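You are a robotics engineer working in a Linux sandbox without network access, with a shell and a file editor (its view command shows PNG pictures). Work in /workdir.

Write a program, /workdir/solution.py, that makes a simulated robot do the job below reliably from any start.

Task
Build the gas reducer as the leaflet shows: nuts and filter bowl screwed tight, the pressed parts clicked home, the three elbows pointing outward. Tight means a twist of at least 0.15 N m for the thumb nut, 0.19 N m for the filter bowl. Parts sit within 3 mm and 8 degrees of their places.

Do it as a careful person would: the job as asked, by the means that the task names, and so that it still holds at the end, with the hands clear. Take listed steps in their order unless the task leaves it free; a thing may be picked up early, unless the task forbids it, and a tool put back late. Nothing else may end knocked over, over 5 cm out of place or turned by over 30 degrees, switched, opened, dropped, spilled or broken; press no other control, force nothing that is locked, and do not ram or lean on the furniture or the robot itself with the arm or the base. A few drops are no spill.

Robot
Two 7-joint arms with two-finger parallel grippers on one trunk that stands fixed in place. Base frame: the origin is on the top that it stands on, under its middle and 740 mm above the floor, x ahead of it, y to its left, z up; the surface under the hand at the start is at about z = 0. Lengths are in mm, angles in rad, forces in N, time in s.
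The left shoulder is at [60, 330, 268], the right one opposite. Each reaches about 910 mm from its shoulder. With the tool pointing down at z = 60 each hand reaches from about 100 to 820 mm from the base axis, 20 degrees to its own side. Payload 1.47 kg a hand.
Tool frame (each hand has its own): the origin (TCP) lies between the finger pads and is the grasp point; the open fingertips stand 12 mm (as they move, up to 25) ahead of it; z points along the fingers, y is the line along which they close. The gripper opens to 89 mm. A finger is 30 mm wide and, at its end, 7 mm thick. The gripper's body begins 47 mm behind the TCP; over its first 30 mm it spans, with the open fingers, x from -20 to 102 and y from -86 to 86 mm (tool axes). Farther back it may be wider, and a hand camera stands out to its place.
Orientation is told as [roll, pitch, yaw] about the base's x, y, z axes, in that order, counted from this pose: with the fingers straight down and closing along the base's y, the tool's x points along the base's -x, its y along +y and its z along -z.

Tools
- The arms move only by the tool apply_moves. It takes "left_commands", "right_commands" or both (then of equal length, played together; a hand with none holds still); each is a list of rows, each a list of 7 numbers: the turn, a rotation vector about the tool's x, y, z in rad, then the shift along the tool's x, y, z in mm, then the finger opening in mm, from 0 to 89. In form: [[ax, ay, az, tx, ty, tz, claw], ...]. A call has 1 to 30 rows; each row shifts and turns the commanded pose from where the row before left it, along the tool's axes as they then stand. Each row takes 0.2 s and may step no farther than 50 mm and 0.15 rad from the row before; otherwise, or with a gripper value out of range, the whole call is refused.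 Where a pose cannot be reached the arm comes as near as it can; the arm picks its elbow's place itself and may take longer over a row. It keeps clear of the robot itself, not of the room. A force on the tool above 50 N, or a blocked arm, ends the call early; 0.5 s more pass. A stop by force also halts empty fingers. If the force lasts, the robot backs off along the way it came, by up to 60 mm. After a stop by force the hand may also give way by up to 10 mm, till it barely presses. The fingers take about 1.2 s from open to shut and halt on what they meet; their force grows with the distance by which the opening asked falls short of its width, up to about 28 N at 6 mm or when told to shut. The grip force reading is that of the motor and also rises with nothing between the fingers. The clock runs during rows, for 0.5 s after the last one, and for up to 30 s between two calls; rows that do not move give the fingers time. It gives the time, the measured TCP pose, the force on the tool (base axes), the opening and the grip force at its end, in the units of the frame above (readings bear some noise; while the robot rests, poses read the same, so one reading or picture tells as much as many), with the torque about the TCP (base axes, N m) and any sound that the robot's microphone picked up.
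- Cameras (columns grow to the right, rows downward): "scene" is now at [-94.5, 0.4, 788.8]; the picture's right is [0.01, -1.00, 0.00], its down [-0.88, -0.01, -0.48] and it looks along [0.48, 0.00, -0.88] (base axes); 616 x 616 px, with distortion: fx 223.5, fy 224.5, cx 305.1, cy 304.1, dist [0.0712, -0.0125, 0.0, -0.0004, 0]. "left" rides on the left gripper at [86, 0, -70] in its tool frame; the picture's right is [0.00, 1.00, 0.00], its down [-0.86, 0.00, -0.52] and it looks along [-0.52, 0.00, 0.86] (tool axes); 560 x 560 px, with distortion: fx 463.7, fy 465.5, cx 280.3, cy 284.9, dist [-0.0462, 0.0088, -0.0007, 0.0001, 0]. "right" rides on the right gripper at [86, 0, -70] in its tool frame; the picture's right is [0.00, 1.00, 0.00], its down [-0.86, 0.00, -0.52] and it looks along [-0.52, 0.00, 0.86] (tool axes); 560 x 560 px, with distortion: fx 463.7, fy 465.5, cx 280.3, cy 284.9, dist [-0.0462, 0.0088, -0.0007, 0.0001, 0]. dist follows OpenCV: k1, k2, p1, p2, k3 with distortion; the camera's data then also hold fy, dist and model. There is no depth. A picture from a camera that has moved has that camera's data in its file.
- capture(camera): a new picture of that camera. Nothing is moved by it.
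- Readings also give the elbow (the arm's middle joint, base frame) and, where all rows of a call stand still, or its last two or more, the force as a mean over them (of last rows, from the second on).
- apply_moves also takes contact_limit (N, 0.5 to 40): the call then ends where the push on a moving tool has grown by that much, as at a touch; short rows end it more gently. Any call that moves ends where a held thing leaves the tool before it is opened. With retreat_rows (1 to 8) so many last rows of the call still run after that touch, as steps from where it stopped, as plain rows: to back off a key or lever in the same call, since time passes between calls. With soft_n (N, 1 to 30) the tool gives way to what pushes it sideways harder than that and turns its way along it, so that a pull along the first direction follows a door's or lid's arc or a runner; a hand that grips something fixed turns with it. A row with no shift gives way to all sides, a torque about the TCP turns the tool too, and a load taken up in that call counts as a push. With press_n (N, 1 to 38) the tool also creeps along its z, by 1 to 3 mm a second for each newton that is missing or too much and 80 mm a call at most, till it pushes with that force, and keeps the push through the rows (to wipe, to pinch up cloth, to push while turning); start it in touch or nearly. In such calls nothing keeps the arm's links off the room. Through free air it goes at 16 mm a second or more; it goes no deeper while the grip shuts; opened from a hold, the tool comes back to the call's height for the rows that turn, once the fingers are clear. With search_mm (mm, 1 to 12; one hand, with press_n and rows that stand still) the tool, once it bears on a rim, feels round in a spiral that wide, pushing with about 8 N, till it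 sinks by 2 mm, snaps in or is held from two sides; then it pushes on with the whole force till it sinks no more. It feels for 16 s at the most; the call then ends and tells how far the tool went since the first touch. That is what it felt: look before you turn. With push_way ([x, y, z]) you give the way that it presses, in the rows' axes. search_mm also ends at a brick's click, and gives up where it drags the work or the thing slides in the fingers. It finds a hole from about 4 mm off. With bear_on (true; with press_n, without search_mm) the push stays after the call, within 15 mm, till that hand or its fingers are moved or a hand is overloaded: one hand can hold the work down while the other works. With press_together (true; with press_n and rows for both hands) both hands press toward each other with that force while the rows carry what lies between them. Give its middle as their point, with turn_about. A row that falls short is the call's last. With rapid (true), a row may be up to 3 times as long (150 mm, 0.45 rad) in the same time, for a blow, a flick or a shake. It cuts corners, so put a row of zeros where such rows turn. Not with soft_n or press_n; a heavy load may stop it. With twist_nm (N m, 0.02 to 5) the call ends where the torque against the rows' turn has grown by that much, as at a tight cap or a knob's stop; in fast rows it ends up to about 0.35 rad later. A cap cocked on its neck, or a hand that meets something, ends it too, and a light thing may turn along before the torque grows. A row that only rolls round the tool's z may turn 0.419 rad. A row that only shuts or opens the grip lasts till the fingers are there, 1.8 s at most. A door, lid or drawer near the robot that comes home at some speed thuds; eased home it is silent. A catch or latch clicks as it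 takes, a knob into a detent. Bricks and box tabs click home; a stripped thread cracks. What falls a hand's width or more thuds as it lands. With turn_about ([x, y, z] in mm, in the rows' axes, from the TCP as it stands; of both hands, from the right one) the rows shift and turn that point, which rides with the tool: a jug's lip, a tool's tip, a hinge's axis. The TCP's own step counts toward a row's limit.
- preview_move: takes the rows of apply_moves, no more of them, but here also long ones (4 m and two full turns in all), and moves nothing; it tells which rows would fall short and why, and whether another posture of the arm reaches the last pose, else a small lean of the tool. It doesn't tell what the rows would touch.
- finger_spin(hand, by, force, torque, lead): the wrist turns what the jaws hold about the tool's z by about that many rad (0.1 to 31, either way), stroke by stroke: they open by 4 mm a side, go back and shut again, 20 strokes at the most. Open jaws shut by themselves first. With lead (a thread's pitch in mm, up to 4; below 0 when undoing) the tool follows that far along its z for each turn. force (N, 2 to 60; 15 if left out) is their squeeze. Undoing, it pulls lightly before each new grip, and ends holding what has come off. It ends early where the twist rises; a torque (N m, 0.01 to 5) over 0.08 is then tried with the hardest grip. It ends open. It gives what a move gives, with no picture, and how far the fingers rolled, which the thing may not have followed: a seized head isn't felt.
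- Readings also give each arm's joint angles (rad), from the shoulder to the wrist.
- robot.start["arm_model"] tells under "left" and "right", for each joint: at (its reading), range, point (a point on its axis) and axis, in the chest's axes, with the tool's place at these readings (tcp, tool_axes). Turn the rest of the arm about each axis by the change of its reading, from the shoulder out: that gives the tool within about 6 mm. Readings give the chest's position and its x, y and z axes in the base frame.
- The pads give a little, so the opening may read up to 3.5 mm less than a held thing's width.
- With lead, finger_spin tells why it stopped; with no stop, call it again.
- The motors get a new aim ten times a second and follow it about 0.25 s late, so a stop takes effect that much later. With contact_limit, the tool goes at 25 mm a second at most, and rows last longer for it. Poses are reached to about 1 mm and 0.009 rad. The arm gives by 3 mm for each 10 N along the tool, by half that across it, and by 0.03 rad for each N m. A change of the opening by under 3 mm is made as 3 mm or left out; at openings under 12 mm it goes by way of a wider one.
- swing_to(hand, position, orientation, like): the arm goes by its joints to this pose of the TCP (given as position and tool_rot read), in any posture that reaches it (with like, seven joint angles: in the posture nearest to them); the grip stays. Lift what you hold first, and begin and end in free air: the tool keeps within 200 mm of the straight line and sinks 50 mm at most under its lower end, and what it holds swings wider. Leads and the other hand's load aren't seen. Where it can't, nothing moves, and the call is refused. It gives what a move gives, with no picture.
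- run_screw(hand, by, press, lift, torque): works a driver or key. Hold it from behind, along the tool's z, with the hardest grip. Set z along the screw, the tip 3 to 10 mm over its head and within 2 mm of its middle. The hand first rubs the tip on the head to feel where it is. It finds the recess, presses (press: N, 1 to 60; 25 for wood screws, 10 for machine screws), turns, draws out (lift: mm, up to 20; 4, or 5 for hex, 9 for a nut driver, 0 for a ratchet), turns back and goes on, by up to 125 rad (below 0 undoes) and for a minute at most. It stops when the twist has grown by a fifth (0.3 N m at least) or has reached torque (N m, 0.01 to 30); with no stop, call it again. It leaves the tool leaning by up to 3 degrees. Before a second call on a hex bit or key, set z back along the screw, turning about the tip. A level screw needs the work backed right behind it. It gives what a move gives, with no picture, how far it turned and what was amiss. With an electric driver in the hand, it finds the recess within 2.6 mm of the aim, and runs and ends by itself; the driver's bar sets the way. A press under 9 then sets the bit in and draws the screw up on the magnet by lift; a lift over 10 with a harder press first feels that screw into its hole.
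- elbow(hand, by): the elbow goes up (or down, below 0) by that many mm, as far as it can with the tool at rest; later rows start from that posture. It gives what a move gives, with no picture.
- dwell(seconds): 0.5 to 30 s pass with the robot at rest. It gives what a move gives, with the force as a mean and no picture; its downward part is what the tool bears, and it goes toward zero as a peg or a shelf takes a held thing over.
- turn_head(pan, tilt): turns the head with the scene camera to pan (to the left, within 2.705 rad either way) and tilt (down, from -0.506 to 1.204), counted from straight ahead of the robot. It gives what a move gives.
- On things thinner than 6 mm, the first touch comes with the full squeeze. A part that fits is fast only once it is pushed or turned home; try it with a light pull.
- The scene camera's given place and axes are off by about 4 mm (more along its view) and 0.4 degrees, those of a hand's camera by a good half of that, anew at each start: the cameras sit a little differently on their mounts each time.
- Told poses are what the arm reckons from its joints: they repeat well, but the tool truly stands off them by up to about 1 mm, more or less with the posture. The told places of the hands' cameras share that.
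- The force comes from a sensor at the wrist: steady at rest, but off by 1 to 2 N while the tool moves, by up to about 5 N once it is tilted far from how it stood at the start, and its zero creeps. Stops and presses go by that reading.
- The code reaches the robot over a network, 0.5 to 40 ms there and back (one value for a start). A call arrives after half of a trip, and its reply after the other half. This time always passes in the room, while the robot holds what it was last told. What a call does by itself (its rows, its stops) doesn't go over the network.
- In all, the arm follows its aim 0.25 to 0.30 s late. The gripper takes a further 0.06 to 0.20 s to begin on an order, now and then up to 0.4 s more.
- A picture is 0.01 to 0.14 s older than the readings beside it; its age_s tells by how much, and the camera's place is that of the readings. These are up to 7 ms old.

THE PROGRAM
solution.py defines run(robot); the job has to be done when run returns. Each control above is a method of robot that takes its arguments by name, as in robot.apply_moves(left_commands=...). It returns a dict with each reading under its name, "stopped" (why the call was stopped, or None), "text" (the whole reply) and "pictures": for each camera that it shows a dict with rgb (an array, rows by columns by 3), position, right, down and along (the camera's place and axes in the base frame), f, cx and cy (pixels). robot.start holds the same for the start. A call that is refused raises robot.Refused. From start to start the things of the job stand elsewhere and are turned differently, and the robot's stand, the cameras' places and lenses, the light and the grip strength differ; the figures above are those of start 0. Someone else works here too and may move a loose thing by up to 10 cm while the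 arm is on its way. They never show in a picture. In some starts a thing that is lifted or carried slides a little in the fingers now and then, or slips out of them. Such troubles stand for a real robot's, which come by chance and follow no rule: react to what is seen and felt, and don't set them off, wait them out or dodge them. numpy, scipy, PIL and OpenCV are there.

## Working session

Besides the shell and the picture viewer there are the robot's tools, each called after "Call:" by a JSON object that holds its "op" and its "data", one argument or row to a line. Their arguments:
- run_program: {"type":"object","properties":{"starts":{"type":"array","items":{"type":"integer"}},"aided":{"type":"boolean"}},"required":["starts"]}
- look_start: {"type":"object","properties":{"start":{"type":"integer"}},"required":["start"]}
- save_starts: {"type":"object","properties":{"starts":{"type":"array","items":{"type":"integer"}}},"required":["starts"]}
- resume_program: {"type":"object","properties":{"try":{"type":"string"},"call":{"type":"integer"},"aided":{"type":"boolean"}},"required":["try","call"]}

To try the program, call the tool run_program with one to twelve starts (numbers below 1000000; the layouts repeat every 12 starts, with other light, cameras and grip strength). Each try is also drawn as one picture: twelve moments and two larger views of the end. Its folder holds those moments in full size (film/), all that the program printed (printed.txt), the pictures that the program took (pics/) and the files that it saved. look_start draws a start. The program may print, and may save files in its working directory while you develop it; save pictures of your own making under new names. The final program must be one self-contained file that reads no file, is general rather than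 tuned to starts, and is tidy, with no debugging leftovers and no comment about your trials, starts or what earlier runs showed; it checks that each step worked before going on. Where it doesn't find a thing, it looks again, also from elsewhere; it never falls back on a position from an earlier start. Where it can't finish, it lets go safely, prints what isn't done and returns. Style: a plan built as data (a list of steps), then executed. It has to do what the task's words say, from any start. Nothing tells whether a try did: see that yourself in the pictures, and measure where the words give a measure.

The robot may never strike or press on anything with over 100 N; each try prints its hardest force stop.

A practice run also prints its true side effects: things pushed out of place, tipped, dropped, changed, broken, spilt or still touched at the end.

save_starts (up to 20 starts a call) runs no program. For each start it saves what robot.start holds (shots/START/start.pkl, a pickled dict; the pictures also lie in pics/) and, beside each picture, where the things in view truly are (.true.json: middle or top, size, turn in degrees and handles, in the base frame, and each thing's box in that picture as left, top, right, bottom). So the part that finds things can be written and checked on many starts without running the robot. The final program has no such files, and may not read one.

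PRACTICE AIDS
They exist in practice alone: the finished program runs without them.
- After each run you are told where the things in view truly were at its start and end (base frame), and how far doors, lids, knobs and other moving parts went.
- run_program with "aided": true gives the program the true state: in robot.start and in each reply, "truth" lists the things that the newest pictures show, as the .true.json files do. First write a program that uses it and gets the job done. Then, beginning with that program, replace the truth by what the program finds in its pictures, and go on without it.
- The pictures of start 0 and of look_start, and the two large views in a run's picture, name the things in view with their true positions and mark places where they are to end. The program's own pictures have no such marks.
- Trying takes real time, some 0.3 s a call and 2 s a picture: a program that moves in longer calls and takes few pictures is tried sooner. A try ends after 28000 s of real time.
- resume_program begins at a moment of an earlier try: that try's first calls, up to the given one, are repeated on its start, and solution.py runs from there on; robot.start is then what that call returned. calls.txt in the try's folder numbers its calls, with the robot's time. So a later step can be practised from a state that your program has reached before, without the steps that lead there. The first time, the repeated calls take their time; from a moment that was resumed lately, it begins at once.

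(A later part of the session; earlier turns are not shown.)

```bash
cd /workdir && grep '^##' runs/009_start0/log.txt | cut -c1-260
```

```text
## fixture [340.79  -5.27   0.  ] 0.0 0.76
## fixture [523.94 -67.     0.  ] 0.01 0.99
## fixture [ 261.13 -253.45    0.  ] 0.0 0.95
## calibrate left [345.19  -0.12   0.35] 0.79 [ 1.65  0.13 -1.56]
## calibrate right [345.12  -0.27   0.08] 0.74 [-2.04 -2.53  1.01]
## seen filter bowl[200.  18.]-0 main spring[121.  29.]1 gas elbow[ 401. -248.]0 temperature sensor[  70. -159.]-0 adjuster cap[ 426. -161.]1 inlet bung[ 172. -234.]0 thumb nut[ 194. -399.]1 thumb nut[ 479. -165.]1 filter element[464. -64.]1 thumb nut[ 361. -3
## seen cover[481. 301.]1? diaphragm[293. 341.]1? filter bowl[202.  18.]-0 main spring[123.  28.]1 spring seat[404. 201.]1 valve lever[279. 155.]1 filter element[465. -62.]1? ring magnet[277. 229.]1 valve pin[209. 297.]1
## seen cover[482. 301.]1? spring seat[405. 201.]1? filter element[467. -63.]1 valve lever[280. 156.]1? adjuster cap[ 427. -161.]1? thumb nut[ 482. -166.]1? water elbow[288. 239.]0?
## seen water elbow[ 378. -392.]0 water elbow[ 475. -340.]0 gas elbow[ 402. -249.]0 adjuster cap[ 428. -162.]1 thumb nut[ 482. -166.]1 thumb nut[ 363. -329.]1
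## seen cover[483. 300.]1? filter element[467. -63.]1 valve lever[280. 156.]-1? thumb nut[ 481. -165.]1
## seen water elbow[ 475. -339.]0 gas elbow[ 402. -248.]0 filter element[467. -63.]1 adjuster cap[ 427. -161.]1 thumb nut[ 481. -166.]1
## seen temperature sensor[  70. -159.]-0 thumb nut[146. -80.]1 inlet bung[ 172. -233.]0 thumb nut[ 194. -397.]1?
## seen cover[482. 302.]1? diaphragm[293. 343.]1 valve lever[279. 156.]1? ring magnet[278. 231.]1 valve pin[210. 298.]1
## seen cover[483. 300.]1? spring seat[406. 201.]1 spring seat[465. -65.]1 adjuster cap[ 428. -161.]1 thumb nut[ 482. -165.]1
## seen water elbow[ 378. -392.]0 inlet bung[ 174. -235.]0 thumb nut[ 363. -329.]1? thumb nut[ 195. -397.]1
## seen water elbow[ 475. -340.]0 gas elbow[ 403. -248.]0 filter element[467. -63.]1 adjuster cap[ 428. -161.]1 thumb nut[ 482. -165.]1 thumb nut[ 364. -329.]1
## seen water elbow[ 475. -340.]0 water elbow[ 378. -392.]0? gas elbow[ 403. -248.]0 filter element[467. -64.]1 adjuster cap[ 428. -161.]1 thumb nut[ 482. -165.]1 thumb nut[ 364. -329.]1
## seen cover[483. 300.]1? gas elbow[ 402. -249.]0? filter element[467. -63.]1 spring seat[406. 201.]1? adjuster cap[ 428. -161.]1 thumb nut[ 482. -166.]1
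## seen cover[483. 301.]1
## ===== inlet bung
## seen inlet bung[ 173. -234.]0 valve pin[  78. -157.]-0?
## the inlet bung cannot be gripped where it lies
## ===== inlet bung
## seen inlet bung[ 173. -234.]0 water elbow[  84. -159.]0?
## the inlet bung cannot be gripped where it lies
## ===== temperature sensor
## seen temperature sensor[  70. -160.]-0 thumb nut[146. -80.]1?
## move left yaw 0.17 tilt 0.95 open 29.6 to [416.86 -19.08  38.38] yaw -2.36 tries 1
## hover [0.42 0.04 0.  ] 0.87 0.81
## between [  70.31 -159.1     7.92] vs hover [-0.07  0.42 -0.93] 0.8 up [-1.    0.   -0.02] off [ 0.18 -0.21 -0.74]
## hold [-0.21  0.52  0.  ] [-0.   -0.38  0.01] 0.74
## hold [-0.27  0.47  0.67] [-0.05 -0.86  0.27] 0.75
## body [345.05  -0.45  -0.18] -0.0029 0.67 4431
## over [ 0.23  0.51 -0.28] [-0.17 -0.03 -0.13] aim -2.0
## inserted [-0.15 -0.09  9.26] [ 1.1  1.1 -1.2] stopped in row 3 (left hand): the force on the tool changed by as much as was asked; the commanded pose now lies on the row's line, as far along as the tool got
## body [345.24  -0.12  -0.03] -0.0042 0.68 4869
## examine [-0.02  0.   -0.07] [ 0.06 -0.01] yaw -134.6 0.22 -0.67
## body [345.33   0.29   0.2 ] -0.0064 0.71 5629
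## pressed 10 [  0.05  -0.23 -11.59] [-3.5  2.6 11.3]
## pressed 20 [  0.05  -0.33 -11.59] [-7.1  4.3 18.2]
## pressed 30 [  0.01  -0.43 -11.69] [-11.4   8.   29.6]
## pressed 38 [  0.26  -0.84 -11.29] [0.6 0.5 0.6]
## body [345.16   0.21  -0.08] -0.0062 0.74 5241
## examine [ 0.02 -0.01  4.78] [-0.06  0.  ] yaw 0.5 0.24 -0.6
## ===== valve pin
## seen diaphragm[292. 342.]1 ring magnet[277. 230.]1 valve pin[209. 298.]1
## the valve pin cannot be gripped where it lies
## ===== valve pin
## seen diaphragm[293. 342.]1? ring magnet[277. 231.]1 valve pin[209. 298.]1
## the valve pin cannot be gripped where it lies
## ===== valve lever
## seen valve lever[279. 156.]1 ring magnet[278. 229.]1 filter bowl[209.   1.]-0? valve pin[209. 297.]1?
## move right yaw 0.01 tilt -0.45 open 24.2 to [345.09 -11.79  45.32] yaw -1.58 tries 1
## hover [ 0.45 -0.34  0.  ] 0.62 0.86
## between [280.41 155.65   2.79] vs hover [ 0.76  0.06 -0.96] 0.37 up [ 0. -0.  1.] off [ 0.7  -0.22 -0.31]
## the fingers did not close on the valve lever as they should
## ===== valve lever
## seen ring magnet[277. 229.]1 filter bowl[202.  20.]-0? spring seat[403. 201.]1?
## seen diaphragm[292. 341.]1? filter bowl[200.  19.]-0 main spring[122.  28.]1 valve lever[204. 147.]1 spring seat[403. 201.]1 filter element[464. -62.]1? ring magnet[276. 229.]1 valve pin[209. 296.]1 filter element[431. 315.]0?
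## seen filter bowl[202.  19.]-0 ring magnet[276. 229.]1 main spring[121.  24.]0? valve lever[204. 148.]1
## move right yaw -0.01 tilt -0.45 open 24.2 to [345.09 -11.79  45.32] yaw -1.58 tries 1
## hover [ 0.5  -0.12  0.  ] 0.62 0.86
## between [205.42 147.74   3.18] vs hover [ 0.43  0.03 -0.56] 0.67 up [0. 0. 1.] off [0.16 0.45 0.69]
## hold [-1.18 -0.02 -0.  ] [ 0.   -0.43  0.  ] 0.7
## hold [-1.14 -0.07 -0.92] [ 0.05 -0.39 -0.01] 0.72
## body [345.05  -0.92  -0.17] -0.0 0.64 6866
## over [ 0.13  0.35 -0.09] [ 0.13 -0.    0.1 ] aim -2.0
## inserted [ 0.27 -0.68 -1.34] [ 0.5 -0.6  1. ] stopped in row 7 (right hand): the force on the tool changed by as much as was asked; the commanded pose now lies on the row's line, as far along as the tool got
## body [344.95  -0.83   0.11] 0.0006 0.68 7142
## examine [-0.42  0.01  1.39] [-0.05  0.08] yaw -1.2 0.57 0.76
## ===== diaphragm
## seen diaphragm[293. 343.]1 ring magnet[277. 232.]1? spring seat[403. 204.]1 valve pin[210. 299.]1
## the right arm finds no way to its side
## ===== diaphragm
## the right arm finds no way to its side
## ===== main spring
## the right arm finds no way to its side
## ===== main spring
## the right arm finds no way to its side
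## ===== spring seat
## the right arm finds no way to its side
## ===== spring seat
## the right arm finds no way to its side
## ===== cover
## the right arm finds no way to its side
## ===== cover
## the right arm finds no way to its side
## ===== thumb nut
## the right arm finds no way to its side
## ===== thumb nut
## seen filter element[467. -63.]1? adjuster cap[ 428. -161.]1 thumb nut[ 482. -165.]1 gas elbow[ 403. -248.]0? water elbow[ 475. -339.]0 water elbow[ 380. -398.]0?
## move right yaw -2.36 tilt 0.0 open 33.9 to [383.73  37.99  64.91] yaw -2.36 tries 1
## hover [-0.02 -0.81  0.  ] 0.67 0.83
## between [ 481.6  -165.82    5.4 ] vs hover [-0.47 -0.33 -1.2 ] 0.62 up [-0. -0.  1.] off [ 0.04 -0.01  0.51]
## hold [0.21 0.11 0.  ] [ 0.01  0.28 -0.01] 0.53
## hold [ 0.23 -0.01 -0.11] [0.02 0.96 0.  ] 0.52
## body [345.34  -0.36   0.28] -0.0015 0.77 6204
## over [0.6  0.36 0.08] [-0.16  0.01 -0.2 ] aim -2.0
## inserted [-0.01 -0.03  5.68] [ 0.3 -0.4  1.1] stopped in row 4 (right hand): the force on the tool changed by as much as was asked; the commanded pose now lies on the row's line, as far along as the tool got
## spun [-0.3  -0.29  2.18] [ 0.5 -0.2  0.5] {'stopped': None, 'time': 538.3, 'stops so far': '1, the hardest at 52 N', 'fingers rolled': 18.5, 'strokes': 7, 'truth': [{'name': 'valve lever', 'centre': [345.0, 0.0, 44.0], 'size': [44.0, 28.0, 8.0], 'yaw': -91.
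## spun [ 0.22  0.88 -0.31] [0.3 0.  0.8] {'stopped': None, 'time': 598.7, 'stops so far': '1, the hardest at 52 N', 'fingers rolled': 15.708, 'strokes': 6, 'truth': [{'name': 'valve lever', 'centre': [345.0, 0.0, 44.0], 'size': [44.0, 28.0, 8.0], 'yaw': -91.0
## spun [ 0.1  -0.78 -0.52] [ 0.7 -0.2  0.6] {'stopped': 'the twist at the wrist rose to the torque asked for', 'time': 632.8, 'stops so far': '1, the hardest at 52 N', 'fingers rolled': 3.526, 'strokes': 4, 'truth': [{'name': 'valve lever', 'centre': [345.0, 
## body [345.45  -0.45  -0.23] -0.0001 0.81 7187
## examine [ 0.02  0.   -0.25] [ 0.03 -0.04] yaw 44.4 0.74 0.63
## ===== thumb nut
## seen filter bowl[202.  18.]-0? main spring[123.  27.]1? thumb nut[147. -78.]1 inlet bung[ 172. -232.]0
## move left yaw -4.19 tilt 0.0 open 33.9 to [306.65 -39.25  64.57] yaw -4.19 tries 1
## hover [-0.45 -1.19  0.  ] 0.77 0.87
## between [146.02 -78.7    5.31] vs hover [-0.4   0.48 -1.29] 0.68 up [-0.  0.  1.] off [-0.22  0.39 -0.29]
## hold [-0.94  0.35  0.  ] [ 0.   0.1 -0. ] 0.52
## hold [-0.5   0.4   2.98] [ 0.04  3.6  -0.04] 0.86
## body [344.65  -0.46   0.25] -0.0045 0.82 6565
## over [-0.51 -0.01 -0.21] [-0.04  0.24 -0.37] aim -2.0
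## inserted [ 0.13 -0.06  6.29] [0.3 0.  0.2] stopped in row 3 (left hand): the force on the tool changed by as much as was asked; the commanded pose now lies on the row's line, as far along as the tool got
## spun [ 1.18 -1.53  2.1 ] [-0.1 -0.3  0.3] {'stopped': None, 'time': 731.7, 'stops so far': '1, the hardest at 52 N', 'fingers rolled': 19.024, 'strokes': 7, 'truth': [{'name': 'valve lever', 'centre': [345.0, 0.0, 44.0], 'size': [44.0, 28.0, 8.0], 'yaw': -9
## spun [ 1.   -0.66 -0.11] [ 0.5 -0.3  0.5] {'stopped': None, 'time': 791.4, 'stops so far': '1, the hardest at 52 N', 'fingers rolled': 15.708, 'strokes': 6, 'truth': [{'name': 'valve lever', 'centre': [345.0, 0.0, 44.0], 'size': [44.0, 28.0, 8.0], 'yaw': -9
## spun [ 0.82  0.26 -0.52] [ 0.2 -0.2  0.5] {'stopped': 'the twist at the wrist rose to the torque asked for', 'time': 815.4, 'stops so far': '1, the hardest at 52 N', 'fingers rolled': 2.304, 'strokes': 3, 'truth': [{'name': 'valve lever', 'centre': [345.0, 
## body [345.2   -0.72   0.21] -0.0036 0.67 6269
## examine [-0.02  0.04  0.04] [0.01 0.08] yaw -120.9 0.75 0.63
## ===== thumb nut
## seen water elbow[ 474. -340.]0 water elbow[ 377. -392.]0 gas elbow[ 402. -249.]0? thumb nut[ 362. -329.]1 inlet bung[ 174. -234.]0?
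## move right yaw -2.62 tilt 0.0 open 33.9 to [306.54  38.22  65.01] yaw -2.62 tries 1
## hover [0.29 0.   0.  ] 0.77 0.89
## between [ 362.12 -329.3     5.69] vs hover [-0.51 -0.37 -0.91] 0.64 up [-0. -0.  1.] off [-0.32  0.23  0.41]
## hold [-0.67 -0.29  0.  ] [ 0.01  0.22 -0.01] 0.53
## hold [-0.11 -0.57  3.03] [-0.05  3.95  0.04] 0.8
## body [344.96  -0.41  -0.05] -0.0003 0.66 7011
## over [-0.11  0.23  0.2 ] [ 0.03 -0.03  0.02] aim -2.0
## inserted [-0.6  -0.15  7.  ] [0.6 0.5 1.3] stopped in row 3 (right hand): the force on the tool changed by as much as was asked; the commanded pose now lies on the row's line, as far along as the tool got
## spun [0.48 0.78 3.5 ] [0.6 0.2 0.8] {'stopped': None, 'time': 913.2, 'stops so far': '1, the hardest at 52 N', 'fingers rolled': 17.802, 'strokes': 7, 'truth': [{'name': 'valve lever', 'centre': [345.0, 0.0, 44.0], 'size': [44.0, 28.0, 8.0], 'yaw': -91.0, '
## spun [0.3  0.45 1.  ] [0.7 0.4 0.8] {'stopped': None, 'time': 974.5, 'stops so far': '1, the hardest at 52 N', 'fingers rolled': 15.882, 'strokes': 6, 'truth': [{'name': 'valve lever', 'centre': [345.0, 0.0, 44.0], 'size': [44.0, 28.0, 8.0], 'yaw': -91.0, '
## spun [-0.71 -0.43 -0.1 ] [0.5 0.4 1. ] {'stopped': 'the twist at the wrist rose to the torque asked for', 'time': 1008.3, 'stops so far': '1, the hardest at 52 N', 'fingers rolled': 4.154, 'strokes': 4, 'truth': [{'name': 'valve lever', 'centre': [345.0, 0.
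## body [344.94  -0.3    0.04] 0.0001 0.71 6464
## examine [-0.    0.01 -0.15] [0.04 0.03] yaw 30.5 0.77 0.68
## ===== thumb nut
## seen thumb nut[ 194. -399.]1
## move right yaw -3.93 tilt -0.6 open 33.9 to [480.  179.7   0. ] yaw -4.45 tries 9
## hover [-0.22  0.72  0.  ] 0.59 0.8
## between [ 193.19 -397.58    5.71] vs hover [-0.77  0.49 -0.89] 0.59 up [ 0. -0.  1.] off [ 0.8 -0.2  0.2]
## hold [-0.1   0.03  0.  ] [-0.    0.04  0.01] 0.7
## hold [-0.12 -0.03  1.12] [-0.01  0.1   0.02] 0.75
## seen cover[484. 301.]1? spring seat[405. 202.]1 thumb nut[480. 179.]1
## move left yaw -3.93 tilt 0.0 open 33.9 to [383.75 -39.1   64.84] yaw -3.93 tries 1
## hover [ 0.18 -0.23  0.  ] 0.79 0.86
## between [479.48 179.15   5.77] vs hover [-0.55  0.55 -0.82] 0.66 up [-0.  0.  1.] off [ 0.47 -0.3  -0.49]
## hold [-0.33  0.43  0.  ] [-0.    0.12  0.  ] 0.49
## hold [0.16 0.61 2.6 ] [-0.05  3.76  0.04] 0.77
## body [345.11   0.12   0.12] -0.0034 0.8 5040
## over [-0.12  0.06 -0.22] [-0.12 -0.12  0.19] aim -2.0
## inserted [-0.61 -0.07  6.58] [ 0.3 -0.6  0.8] stopped in row 3 (left hand): the force on the tool changed by as much as was asked; the commanded pose now lies on the row's line, as far along as the tool got
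## spun [ 1.99 -2.23  2.8 ] [ 0.2 -0.2  0.5] {'stopped': None, 'time': 1141.8, 'stops so far': '1, the hardest at 52 N', 'fingers rolled': 19.199, 'strokes': 7, 'truth': [{'name': 'valve lever', 'centre': [345.0, 0.0, 44.0], 'size': [44.0, 28.0, 8.0], 'yaw': -
## spun [ 1.59 -1.61  0.19] [ 0.3 -0.1  0.6] {'stopped': None, 'time': 1201.0, 'stops so far': '1, the hardest at 52 N', 'fingers rolled': 15.708, 'strokes': 6, 'truth': [{'name': 'valve lever', 'centre': [345.0, 0.0, 44.0], 'size': [44.0, 28.0, 8.0], 'yaw': -
## spun [2.03 0.39 0.26] [0.5 0.1 0.4] {'stopped': 'the twist at the wrist rose to the torque asked for', 'time': 1225.7, 'stops so far': '1, the hardest at 52 N', 'fingers rolled': 2.409, 'strokes': 3, 'truth': [{'name': 'valve lever', 'centre': [345.0, 0.0, 
## body [345.7   -0.11   0.2 ] -0.0036 0.81 6568
## examine [-0.   -0.01 -0.49] [ 0.03 -0.  ] yaw -122.0 0.66 0.63
## ===== adjuster cap
## seen gas elbow[ 402. -248.]0 adjuster cap[ 427. -161.]1 filter element[466. -65.]1 temperature sensor[498.  -3.]-0?
## move left yaw -3.93 tilt 0.0 open 34.7 to [345.7   -0.11 102.7 ] yaw -3.93 tries 1
## hover [0.39 0.29 0.  ] 0.88 0.76
## between [ 427.03 -160.59    5.81] vs hover [-0.31  0.3  -0.78] 0.87 up [-0.  0.  1.] off [ 0.06 -0.41  0.33]
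## hold [-0.25  0.27  0.  ] [-0.    0.19 -0.  ] 0.81
## hold [-0.22  0.26  1.  ] [ 0.08  0.47 -0.07] 0.83
## body [344.85  -0.02   0.67] -0.0037 0.86 7028
## over [ 0.25 -0.34 -0.39] [0.04 0.2  0.21] aim -2.0
## inserted [-0.5   0.33 -2.09] [ 0.2 -0.3  0.7] None
## pressed 10 [ -0.39   0.13 -25.19] [ 0.1 -0.2  0.4]
## pressed 20 [  0.57  -0.95 -50.69] [-5.3  5.9 20.3]
## pressed 30 [  1.76  -2.3  -53.69] [-6.5  7.5 30.2]
## pressed 38 [  1.84  -2.4  -53.79] [-8.5 10.7 37.4]
## body [344.72  -0.11  -0.05] -0.0039 0.8 7223
## examine [ 0.07  0.06 -0.19] [0.11 0.01] yaw -0.1 0.28 -0.61
## ===== filter element
## seen temperature sensor[499.  -1.]-0 filter element[467. -63.]1
## move left yaw -3.67 tilt 0.0 open 37.8 to [345.06  87.29  37.75] yaw -3.67 tries 1
## hover [ 0.3  -0.06  0.  ] 0.74 0.65
## between [466.56 -62.63  12.51] vs hover [-0.25  0.08 -0.49] 0.73 up [-0.  0.  1.] off [0.49 0.02 0.38]
## hold [-0.07  0.42  0.  ] [-0.03 -0.57  0.03] 0.73
## hold [-0.11  0.43  0.66] [-0.13 -0.79  0.13] 0.77
## body [344.43   0.19   0.25] -0.0046 0.8 5096
## over [0.05 0.39 0.79] [-0.02  0.25  0.16] aim -2.0
## inserted [ 1.1   0.12 -0.51] [ 0.2 -0.7  0.7] stopped in row 19 (left hand): the force on the tool changed by as much as was asked; the commanded pose now lies on the row's line, as far along as the tool got
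## body [344.57   0.24   0.13] -0.0044 0.8 4926
## examine [-0.01 -0.   -0.62] [0.16 0.15] yaw -0.3 0.61 -0.03
## ===== ring magnet
## seen diaphragm[293. 342.]1? ring magnet[278. 230.]1 valve pin[210. 297.]1
## move right yaw -2.36 tilt 0.0 open 34.7 to [344.96  87.64  63.93] yaw -2.36 tries 1
## hover [-0.21  0.02  0.  ] 0.79 0.8
## between [277.15 229.56   3.74] vs hover [-0.48 -0.37 -1.26] 0.8 up [-0. -0.  1.] off [-0.23  0.26 -0.18]
## hold [0.04 0.11 0.  ] [ 0.    0.24 -0.  ] 0.63
## hold [ 0.04 -0.18  1.06] [-0.05  1.88  0.07] 0.74
## body [345.25   0.09   0.14] -0.0 0.68 4663
## over [-0.16  0.25 -0.02] [ 0.16 -0.15  0.  ] aim -2.0
## inserted [0.11 0.43 8.07] [ 0.9 -0.1  0.7] stopped in row 5 (right hand): the force on the tool changed by as much as was asked; the commanded pose now lies on the row's line, as far along as the tool got
## body [345.06   0.1    0.2 ] 0.0013 0.72 5137
## examine [-0.04  0.03 -0.9 ] [-0.04  0.04] yaw 0.0 0.74 -0.03
## ===== filter bowl
## seen filter bowl[202.  18.]-0 main spring[121.  28.]1
## move left yaw -3.38 tilt 0.0 open 51.5 to [462.32 162.42  18.78] yaw -2.36 tries 1
## hover [-0.68  0.37  0.  ] 0.9 0.9
## between [202.13  17.86  18.98] vs hover [ 0.26 -0.19  0.08] 0.82 up [-1.   -0.03  0.  ] off [ 0.39 -0.33  0.03]
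## hold [0.2  0.14 0.  ] [ 0.06 -0.22  0.05] 0.86
## hold [ 0.14  0.12 -0.15] [ 0.12 -0.42  0.15] 0.87
## seen cover[482. 302.]1? filter bowl[482. 177.]-0 spring seat[405. 202.]1
## move left yaw 0.79 tilt 0.95 open 51.5 to [344.94  87.5   32.2 ] yaw -3.14 tries 1
## hover [0.09 0.43 0.  ] 0.83 0.89
## between [481.84 177.58  17.84] vs hover [-0.17 -0.13 -1.42] 0.91 up [-1.  0. -0.] off [ 0.03  0.42 -0.34]
## hold [0.18 0.28 0.  ] [-0.01 -1.13  0.06] 0.73
## hold [0.   0.13 0.96] [ 0.02 -1.21  0.08] 0.83
## body [345.16   0.2    0.83] -0.0033 0.74 3032
## over [-0.3  -0.17 -0.01] [ 0.09 -0.11  0.02] aim -2.0
## inserted [-0.16  0.36  3.68] [ 1.1  0.  -3.9] stopped in row 20 (left hand): the force on the tool changed by as much as was asked; the commanded pose now lies on the row's line, as far along as the tool got
## body [344.11  -0.17   0.13] -0.0023 0.75 2404
## examine [-0.01  0.15  3.8 ] [0.09 0.06] yaw -180.0 0.75 0.38
## body [344.58  -0.02   0.47] -0.0037 0.82 4078
## spun [ 0.5   1.01 -1.2 ] [ 0.1 -0.5  0.8] {'stopped': 'the twist at the wrist rose to the torque asked for', 'time': 1482.7, 'stops so far': '1, the hardest at 52 N', 'fingers rolled': 18.134, 'strokes': 8, 'truth': [{'name': 'valve lever', 'centre': [344.0
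## body [344.97   0.64  -0.07] -0.0037 0.74 3739
## examine [-0.02  0.02  0.11] [-0.13 -0.14] yaw -118.6 0.82 0.27
## ===== gas elbow
## seen gas elbow[ 402. -248.]0 water elbow[ 473. -339.]0?
## move right yaw -1.17 tilt 0.95 open 53.3 to [273.27   0.91  38.23] yaw -0.4 tries 1
## hover [0.21 0.17 0.  ] 0.83 0.84
## between [ 401.97 -248.19    7.56] vs hover [-0.14  0.19  0.02] 0.71 up [-0.18  0.98 -0.  ] off [ 0.79 -0.14  0.36]
## hold [ 0.96 -0.02 -0.  ] [-0.    0.1   0.05] 0.66
## hold [ 0.98 -0.02  0.34] [-0.04  1.22  0.67] 0.7
## body [345.21  -1.12  -0.2 ] -0.0005 0.62 3394
## over [ 0.33  0.08 -0.04] [-0.02  0.18 -0.1 ] aim -2.0
## inserted [ 1.16 -0.27  5.5 ] [ 2.  -1.8 -0.5] stopped in row 5 (right hand): the force on the tool changed by as much as was asked; the commanded pose now lies on the row's line, as far along as the tool got
## body [345.4   -1.     0.09] 0.0006 0.65 4247
## examine [-0.93  0.41  1.78] [-0.22 -0.02] yaw -118.5 0.72 0.58
## the gas elbow cannot be reached from above
## ===== gas elbow
## seen main spring[121.  29.]1 inlet bung[ 173. -233.]0
## seen cover[483. 302.]1? spring seat[405. 202.]1 temperature sensor[499.   0.]-0?
## seen water elbow[ 475. -339.]0 water elbow[ 378. -392.]0 inlet bung[ 173. -234.]0?
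## seen diaphragm[294. 342.]1 main spring[122.  27.]1? valve pin[210. 298.]1
## seen cover[483. 301.]1? spring seat[405. 202.]1 temperature sensor[499.   0.]-0
## seen spring seat[405. 201.]1 temperature sensor[499.  -0.]-0 filter element[472. 252.]1?
## seen water elbow[ 379. -391.]0? inlet bung[ 175. -236.]-1?
## seen water elbow[ 475. -339.]0 temperature sensor[500.  -1.]-0 ring magnet[ 374. -382.]0?
## seen spring seat[406. 201.]1 temperature sensor[500.  -1.]-0 filter element[473. 252.]1?
## seen water elbow[ 475. -339.]0 water elbow[ 378. -392.]0 temperature sensor[499.  -1.]-0
## seen cover[481. 303.]1 diaphragm[293. 344.]1 spring seat[404. 203.]1
## seen cover[483. 303.]1 temperature sensor[499.   1.]-0 spring seat[405. 203.]1?
## seen diaphragm[293. 342.]1? main spring[121.  28.]1 valve pin[209. 297.]1
## seen cover[483. 302.]1? spring seat[405. 202.]1 temperature sensor[499.   1.]-0
## seen diaphragm[293. 343.]1 valve pin[209. 299.]1
## seen cover[484. 303.]1? spring seat[406. 203.]1 temperature sensor[500.   1.]-0?
## seen cover[484. 303.]1? temperature sensor[500.   2.]-0 spring seat[407. 203.]1?
## seen water elbow[ 379. -391.]0 water elbow[ 476. -339.]0 temperature sensor[501.  -1.]-0?
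## no gas elbow is to be seen
## ===== water elbow
## seen water elbow[ 474. -340.]0 water elbow[ 372. -392.]0?
## move right yaw -2.73 tilt 0.0 open 53.3 to [ 442.39 -225.33    9.12] yaw -2.27 tries 1
## hover [ 0.16 -0.44  0.  ] 0.77 0.77
## between [ 474.68 -340.07    8.29] vs hover [-0.32  0.   -0.48] 0.66 up [-0.09  1.    0.03] off [0.73 0.27 0.04]
## hold [-0.4  -0.52 -0.  ] [-0.02 -0.7  -0.  ] 0.55
## hold [-0.52 -0.68 -1.38] [-0.22  0.25 -0.25] 0.58
## seen water elbow[ 445. -205.]0 water elbow[ 378. -392.]0
## move right yaw 0.86 tilt 0.8 open 53.3 to [367.34 -80.59  38.39] yaw -3.53 tries 1
## hover [-0.54 -0.21  0.  ] 0.8 0.81
## between [ 444.62 -205.04    7.34] vs hover [ 0.18  0.01 -0.09] 0.75 up [-0.09  1.    0.02] off [-0.22 -0.07  0.15]
## hold [ 0.57 -0.02 -0.  ] [ 0.   -0.15 -0.02] 0.67
## hold [ 0.54 -0.03 -0.04] [ 0.03 -1.13 -0.12] 0.66
## body [344.39  -0.31  -0.11] -0.0017 0.62 3208
## over [ 0.17 -0.1   0.3 ] [ 0.22 -0.08 -0.1 ] aim -2.0
## inserted [0.04 0.34 6.65] [0.8 0.2 0.7] stopped in row 4 (right hand): the force on the tool changed by as much as was asked; the commanded pose now lies on the row's line, as far along as the tool got
## body [344.51  -0.29   0.29] -0.0 0.67 3008
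## examine [ 0.89 -0.39  1.25] [0.09 0.02] yaw -27.9 0.64 0.14
## body [345.13  -1.1   -0.12] -0.001 0.75 4680
## pressed 10 [0.57 0.04 1.52] [-2.3 -2.  10.6]
## pressed 20 [0.59 0.22 1.42] [-6.2 -3.5 20.6]
## pressed 30 [ 0.69  1.42 -4.38] [-8.4 -5.1 26.8]
## pressed 38 [ 0.6   1.42 -4.67] [-12.5  -7.7  38.7]
## body [345.16  -1.3   -0.39] -0.0018 0.71 4499
## examine [0.18 0.03 0.99] [0.17 0.01] yaw -0.9 0.63 0.43
## ===== water elbow
## seen water elbow[ 377. -392.]0
## move right yaw 0.82 tilt 0.95 open 53.3 to [323.11 -80.86  37.91] yaw -3.14 tries 1
## hover [-0.54 -0.57  0.  ] 0.78 0.83
## between [ 376.98 -392.94    7.75] vs hover [0.03 0.08 0.77] 0.74 up [-0.07  1.    0.01] off [ 0.21 -0.14 -0.54]
## hold [ 0.09 -0.16  0.  ] [ 0.01 -0.37 -0.05] 0.64
## hold [ 0.09 -0.15  0.43] [ 0.22 -0.59 -0.31] 0.65
## body [344.09  -0.59  -0.19] -0.0002 0.69 1856
## over [-0.16  0.09 -0.11] [-0.29  0.02 -0.14] aim -2.0
## inserted [-0.55 -0.43  6.35] [ 0.8 -0.2  0.6] stopped in row 5 (right hand): the force on the tool changed by as much as was asked; the commanded pose now lies on the row's line, as far along as the tool got
## body [344.02  -0.8   -0.09] -0.0006 0.71 2189
## examine [0.46 0.07 1.21] [-0.02  0.04] yaw -2.5 0.68 0.55
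## body [345.05  -1.28  -0.3 ] -0.0007 0.68 4406
## pressed 10 [ 0.4  -0.45  1.4 ] [-0.2 -5.9 10.1]
## pressed 20 [ 0.42 -0.53  1.3 ] [-4.3 -9.6 20.1]
## pressed 30 [ 0.37  1.31 -4.5 ] [-7.9 -9.6 29.7]
## pressed 38 [ 0.39  1.29 -4.59] [ -9.9 -12.6  37. ]
## body [345.1   -1.42  -0.34] 0.0 0.67 4036
## examine [0.07 0.   0.98] [0.02 0.11] yaw -0.1 0.65 0.54
## real 1885s, in calls 1614s, pictures 134
```

View /workdir/runs/009_start0/film.png

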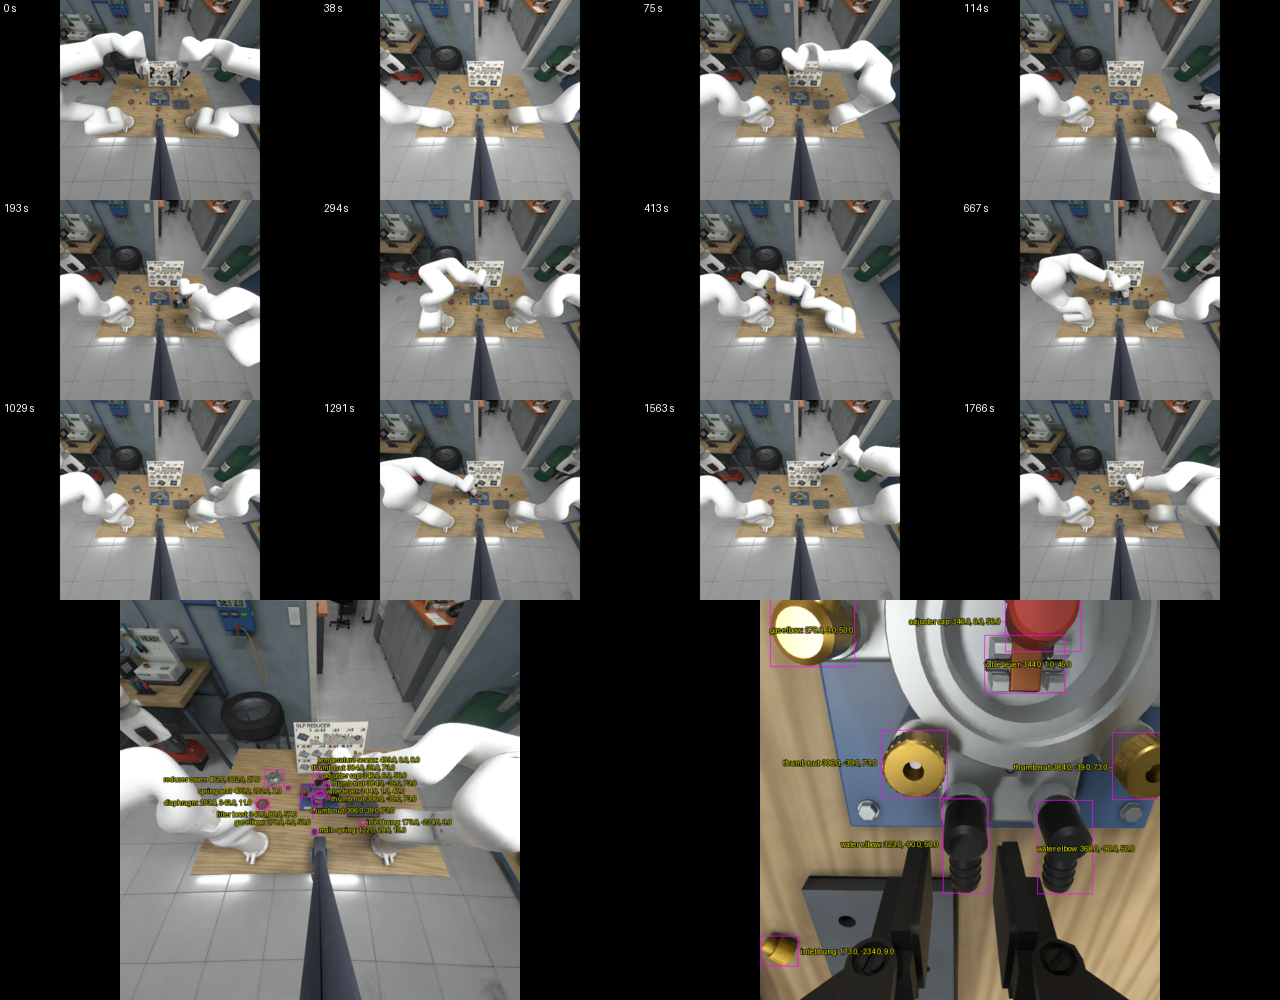

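```bash
cd /workdir && L=runs/009_start0/log.txt; n=$(grep -n '===== temperature sensor' $L | head -1 | cut -d: -f1); sed -n "$n,+48p" $L | grep -v '^##' | cut -c1-420; echo ....; grep finger_spin $L | sed -n '1,3p;$p' | cut -c1-520; echo ...; grep press_n $L | tail -8 | cut -c1-460
```

```text
95 tNone preview_move {'right':(21,[0.17,0.31,1.12,188.03,411.12,-264.79],89.0)} ->  every row is in reach
96 t228.3 apply_moves {'right':(21,[0.17,0.31,1.12,188.03,411.12,-264.79],89.0)} -> [376.4,-621.7,329.9] [0.004,-0.003,2.395] [0.4,0.0,0.3] [-0.01,0.07,0.0] 88.7 0.1 q[-0.8,-0.2,0.0,1.9,0.0,1.4,-0.0] 
97 tNone preview_move {'left':(17,[-0.46,0.1,3.47,440.71,826.44,343.22],89.0)} ->  left hand would fall short: row 15, 16, 17 (row 15: the arm would meet the other arm; short by 19.0 mm and 0.035 rad; another posture of the arm reaches the last pose)
98 tNone preview_move {'left':(20,[-0.46,0.1,3.47,411.71,829.08,338.45],89.0)} ->  left hand would fall short: row 17, 18, 19, 20 (row 17: the arm would meet the other arm; short by 48.0 mm and 0.0 rad; another posture of the arm reaches the last pose)
99 tNone preview_move {'left':(24,[-0.46,0.1,3.47,181.84,474.25,311.83],89.0)} ->  left hand would fall short: row 21, 22, 23, 24 (row 21: the arm would meet the other arm; short by 48.0 mm and 0.0 rad; another posture of the arm reaches the last pose)
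100 tNone preview_move {'left':(15,[-0.0,0.0,-0.03,-737.06,348.21,216.39],89.0)} ->  every row is in reach
101 t236.3 apply_moves {'left':(30,[-0.0,0.0,-0.03,-737.29,347.71,216.34],89.0)} -> [81.2,-143.8,113.4] [0.0,0.003,-2.361] [0.3,-0.1,-0.1] [0.01,0.05,0.01] 88.7 0.0 q[0.5,0.4,1.1,2.2,-0.4,0.9,2.6] 
102 t237.3 apply_moves {'left':(2,[0.0,0.0,0.0,0.0,0.0,0.0],89.0)} -> [81.7,-143.7,113.4] [0.0,0.003,-2.361] [0.2,0.0,0.0] [0.0,0.03,0.01] 88.7 0.0 q[0.5,0.4,1.1,2.2,-0.4,0.9,2.6] 
103 tNone capture {'camera':'left'} -> #23 
104 tNone preview_move {'left':(24,[-0.24,0.13,0.19,92.48,-448.67,-272.82],89.0)} ->  every row is in reach
105 t244.9 apply_moves {'left':(30,[-0.35,-0.35,2.78,98.76,-107.93,-100.73],29.6)} -> [78.4,0.9,213.3] [0.613,0.377,1.262] [-0.1,0.3,-1.5] [-0.06,0.14,0.04] 29.3 0.0 q[1.1,-0.3,0.0,2.5,0.7,1.3,-1.2] 
106 t249.1 apply_moves {'left':(18,[-0.11,0.21,0.97,-89.99,-156.51,85.43],29.6)} -> [89.1,-156.0,90.3] [-0.002,0.951,0.173] [0.5,0.6,-2.1] [-0.1,0.31,0.06] 29.3 0.2 q[1.2,0.5,-0.1,2.0,1.0,1.2,-2.5] 
107 tNone capture {'camera':'left'} -> #24 
108 t250.1 apply_moves {'left':(1,[0.0,-0.0,-0.0,-8.02,-0.14,5.98],29.6)} -> [88.7,-156.2,80.2] [-0.003,0.951,0.173] [0.4,0.7,-2.1] [-0.1,0.3,0.09] 29.3 0.0 q[1.2,0.5,-0.1,2.0,1.0,1.2,-2.5] 
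109 t253.3 apply_moves {'left':(5,[0.0,-0.0,-0.0,-42.34,0.04,29.96],29.6),'contact_limit':6} -> [89.1,-156.4,27.6] [0.0,0.951,0.183] [0.3,0.5,-2.3] [-0.09,0.31,0.06] 29.3 0.1 q[1.2,0.6,-0.1,2.0,1.1,1.2,-2.6] 
110 tNone capture {'camera':'left'} -> #25 
111 t255.2 apply_moves {'left':(3,[0.0,0.0,0.0,0.0,0.0,0.0],7.6)} -> [89.1,-156.4,27.7] [0.0,0.951,0.183] [0.4,0.4,-2.3] [-0.1,0.34,0.06] 16.0 22.5 q[1.2,0.6,-0.1,2.0,1.1,1.2,-2.6] 
112 t256.5 apply_moves {'left':(4,[0.0,0.0,0.0,51.11,0.0,-36.47],7.6)} -> [89.0,-156.1,91.6] [0.0,0.95,0.183] [0.0,0.9,-2.8] [-0.13,0.32,0.1] 16.0 22.3 q[1.2,0.5,-0.1,2.0,1.0,1.2,-2.5] 
113 tNone preview_move {'left':(19,[0.25,0.27,-3.56,91.6,-186.25,-248.69],7.6)} ->  every row is in reach
114 t263.2 apply_moves {'left':(30,[0.28,0.23,-3.21,35.42,-178.85,-276.98],7.6)} -> [403.5,-31.8,139.7] [0.239,-0.63,-2.805] [1.0,0.6,-1.9] [-0.18,0.23,-0.02] 16.0 22.4 q[1.1,0.4,-0.6,1.9,0.9,1.3,0.5] 
115 t265.3 apply_moves {'left':(8,[-0.03,0.03,-0.35,55.65,-6.78,13.27],7.6)} -> [430.8,-5.9,95.2] [0.004,-0.632,-2.368] [0.6,0.9,-1.5] [-0.18,0.17,0.01] 16.0 22.3 q[1.1,0.5,-0.7,1.9,0.9,1.3,0.7] 
116 tNone capture {'camera':'left'} -> #26 
117 t266.6 apply_moves {'left':(3,[0.0,0.0,-0.0,9.54,-0.76,12.38],7.6)} -> [430.9,-5.6,79.4] [0.004,-0.634,-2.36] [0.8,1.1,-1.7] [-0.21,0.2,0.02] 16.0 22.4 q[1.1,0.5,-0.6,1.9,1.0,1.3,0.7] 
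118 t267.6 apply_moves {'left':(2,[0.01,0.0,0.0,-0.01,-0.4,-0.15],7.6)} -> [430.9,-4.6,79.6] [-0.005,-0.627,-2.363] [0.8,0.8,-1.8] [-0.18,0.2,0.0] 16.0 22.6 q[1.1,0.5,-0.6,1.9,1.0,1.3,0.7] 
119 t268.6 apply_moves {'left':(2,[-0.0,-0.0,0.0,-0.33,0.09,0.26],7.6)} -> [430.0,-5.8,79.5] [-0.005,-0.627,-2.363] [0.5,0.7,-1.6] [-0.17,0.15,0.01] 16.0 22.0 q[1.1,0.5,-0.6,1.9,1.0,1.3,0.7] 
120 t269.5 apply_moves {'left':(2,[-0.0,-0.0,0.0,0.47,-0.06,-0.41],7.6)} -> [430.8,-4.6,79.3] [0.003,-0.634,-2.368] [0.7,1.1,-1.3] [-0.2,0.16,0.03] 16.0 22.5 q[1.1,0.5,-0.6,1.9,1.0,1.3,0.7] 
121 t270.5 apply_moves {'left':(2,[0.0,0.0,-0.0,-0.41,0.14,0.06],7.6)} -> [430.8,-4.6,79.3] [0.003,-0.632,-2.368] [0.7,1.2,-1.3] [-0.21,0.16,0.04] 16.0 22.4 q[1.1,0.5,-0.6,1.9,1.0,1.3,0.7] 
122 t271.7 apply_moves {'left':(8,[0.0,0.0,-0.0,7.68,0.19,11.39],7.6),'contact_limit':3} -> [430.3,-5.0,76.8] [0.003,-0.632,-2.359] [1.1,1.1,-1.2] [-0.21,0.17,0.03] 16.0 22.1 q[1.1,0.5,-0.6,1.9,1.0,1.3,0.7] stopped in row 3 (left hand): the force on the tool changed by as much as was asked; the commanded pose now lies on the row's line, as far along as the tool got
123 t273.1 apply_moves {'left':(3,[0.0,0.0,0.0,0.0,0.0,0.0],21.0)} -> [430.3,-5.0,76.8] [0.003,-0.632,-2.359] [0.7,1.0,-1.4] [-0.21,0.19,0.02] 20.7 0.0 q[1.1,0.5,-0.6,1.9,1.0,1.3,0.7] 
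124 t274.6 apply_moves {'left':(5,[0.0,0.0,0.0,-29.54,0.12,-40.34],21.0)} -> [430.2,-5.1,126.7] [0.003,-0.632,-2.359] [0.7,1.3,-1.2] [-0.22,0.17,0.04] 20.7 0.0 q[1.1,0.4,-0.7,1.9,0.9,1.3,0.8] 
125 tNone capture {'camera':'left'} -> #27 
126 tNone preview_move {'left':(13,[0.24,0.57,0.78,-16.14,6.84,56.0],21.0)} ->  every row is in reach
127 t277.9 apply_moves {'left':(12,[0.24,0.57,0.78,-16.14,6.84,14.07],21.0)} -> [417.5,-19.2,119.3] [-0.003,-0.001,3.133] [-0.1,-0.3,0.4] [0.04,-0.02,0.01] 20.7 0.0 q[1.4,0.3,-0.7,2.1,0.3,0.9,0.6] 
128 t279.1 apply_moves {'left':(3,[0.0,0.0,0.0,0.0,0.0,0.0],24.6)} -> [417.5,-19.2,119.3] [-0.003,-0.001,3.133] [0.2,-0.4,0.2] [0.05,0.02,0.01] 24.9 0.1 q[1.4,0.3,-0.7,2.1,0.3,0.9,0.6] 
129 tNone capture {'camera':'left'} -> #28 
130 t280.0 apply_moves {'left':(1,[-0.0,0.0,-0.0,-0.53,-0.17,16.89],24.6)} -> [417.0,-19.2,101.9] [-0.003,-0.001,3.133] [0.4,0.0,-0.2] [0.0,0.05,0.01] 24.9 0.1 q[1.4,0.3,-0.7,2.1,0.3,0.8,0.6] 
....
247 t538.3 finger_spin {'hand':'right','by':25,'force':20,'torque':0.22499999999999998,'lead':2} -> [384.2,37.5,97.6] [0.014,0.002,1.126] [0.5,-0.2,0.5] [0.03,0.09,0.0] 28.9 0.0 q[0.9,0.2,-0.1,2.1,0.0,0.8,2.8] stops so far: 1, the hardest at 52 N | fingers rolled: 18.5 | strokes: 7
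248 t598.7 finger_spin {'hand':'right','by':25,'force':20,'torque':0.22499999999999998,'lead':2} -> [384.3,38.4,95.1] [0.005,-0.012,1.124] [0.3,0.0,0.8] [0.0,0.06,-0.01] 28.9 0.2 q[0.8,0.2,-0.0,2.1,0.0,0.7,2.9] stops so far: 1, the hardest at 52 N | fingers rolled: 15.708 | strokes: 6
249 t632.8 finger_spin {'hand':'right','by':25,'force':20,'torque':0.22499999999999998,'lead':2} -> [384.4,37.9,94.9] [-0.007,0.005,-1.583] [0.7,-0.2,0.6] [0.02,0.12,-0.01] 28.9 0.1 q[0.4,0.3,0.5,2.1,-0.2,0.8,-0.6] stops so far: 1, the hardest at 52 N | fingers rolled: 3.526 | strokes: 4 | stopped: the twist at the wrist rose to the torque asked for
476 t1482.7 finger_spin {'hand':'left','by':25,'force':20,'torque':0.28500000000000003,'lead':2} -> [345.2,88.0,80.4] [0.0,-0.009,1.068] [0.1,-0.5,0.8] [0.07,0.03,0.0] 56.0 0.0 q[0.4,-0.1,0.3,2.6,0.0,0.6,-1.4] stops so far: 1, the hardest at 52 N | fingers rolled: 18.134 | strokes: 8 | stopped: the twist at the wrist rose to the torque asked for
...
611 t1698.8 apply_moves {'right':(6,[0.0,0.0,0.0,0.0,0.0,0.0],10.2),'press_n':10} -> [367.6,-80.6,72.2] [-0.002,-0.002,-1.572] [-2.3,-2.0,10.6] [-0.14,0.18,-0.01] 18.8 20.0 q[0.2,0.0,0.5,2.5,-0.0,0.6,-0.9] stops so far: 1, the hardest at 52 N
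612 t1700.5 apply_moves {'right':(6,[0.0,0.0,0.0,0.0,0.0,0.0],10.2),'press_n':20} -> [367.7,-80.5,72.1] [-0.004,0.0,-1.571] [-6.2,-3.5,20.6] [-0.16,0.34,-0.01] 18.8 20.1 q[0.2,0.0,0.5,2.5,-0.0,0.6,-0.9] stops so far: 1, the hardest at 52 N
613 t1702.3 apply_moves {'right':(6,[0.0,0.0,0.0,0.0,0.0,0.0],10.2),'press_n':30} -> [367.8,-79.3,66.3] [-0.004,0.0,-1.571] [-8.4,-5.1,26.8] [-0.16,0.41,0.0] 18.8 19.7 q[0.2,0.1,0.5,2.5,-0.1,0.6,-0.8] stops so far: 1, the hardest at 52 N
614 t1704.1 apply_moves {'right':(6,[0.0,0.0,0.0,0.0,0.0,0.0],10.2),'press_n':38} -> [367.9,-79.3,66.0] [-0.009,0.0,-1.569] [-12.5,-7.7,38.7] [-0.25,0.68,0.02] 18.8 20.7 q[0.2,0.1,0.5,2.5,-0.0,0.6,-0.9] stops so far: 1, the hardest at 52 N
651 t1756.7 apply_moves {'right':(6,[0.0,0.0,0.0,0.0,0.0,0.0],10.2),'press_n':10} -> [323.5,-81.2,71.9] [0.0,-0.003,-1.572] [-0.2,-5.9,10.1] [-0.15,0.22,-0.01] 18.8 20.3 q[-0.2,-0.1,0.9,2.6,0.1,0.6,-0.9] stops so far: 1, the hardest at 52 N
652 t1758.4 apply_moves {'right':(6,[0.0,0.0,0.0,0.0,0.0,0.0],10.2),'press_n':20} -> [323.6,-81.2,71.8] [-0.002,-0.005,-1.573] [-4.3,-9.6,20.1] [-0.23,0.29,0.01] 18.8 20.0 q[-0.2,-0.1,0.9,2.6,0.1,0.6,-0.9] stops so far: 1, the hardest at 52 N
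653 t1760.2 apply_moves {'right':(6,[0.0,0.0,0.0,0.0,0.0,0.0],10.2),'press_n':30} -> [323.7,-79.4,66.0] [-0.006,-0.004,-1.569] [-7.9,-9.6,29.7] [-0.23,0.43,0.04] 18.8 19.9 q[-0.2,-0.1,1.0,2.6,0.1,0.6,-0.9] stops so far: 1, the hardest at 52 N
654 t1762.0 apply_moves {'right':(6,[0.0,0.0,0.0,0.0,0.0,0.0],10.2),'press_n':38} -> [323.8,-79.3,65.9] [-0.008,-0.007,-1.569] [-9.9,-12.6,37.0] [-0.31,0.58,0.08] 18.8 20.9 q[-0.2,-0.1,1.0,2.6,0.1,0.6,-0.9] stops so far: 1, the hardest at 52 N
```

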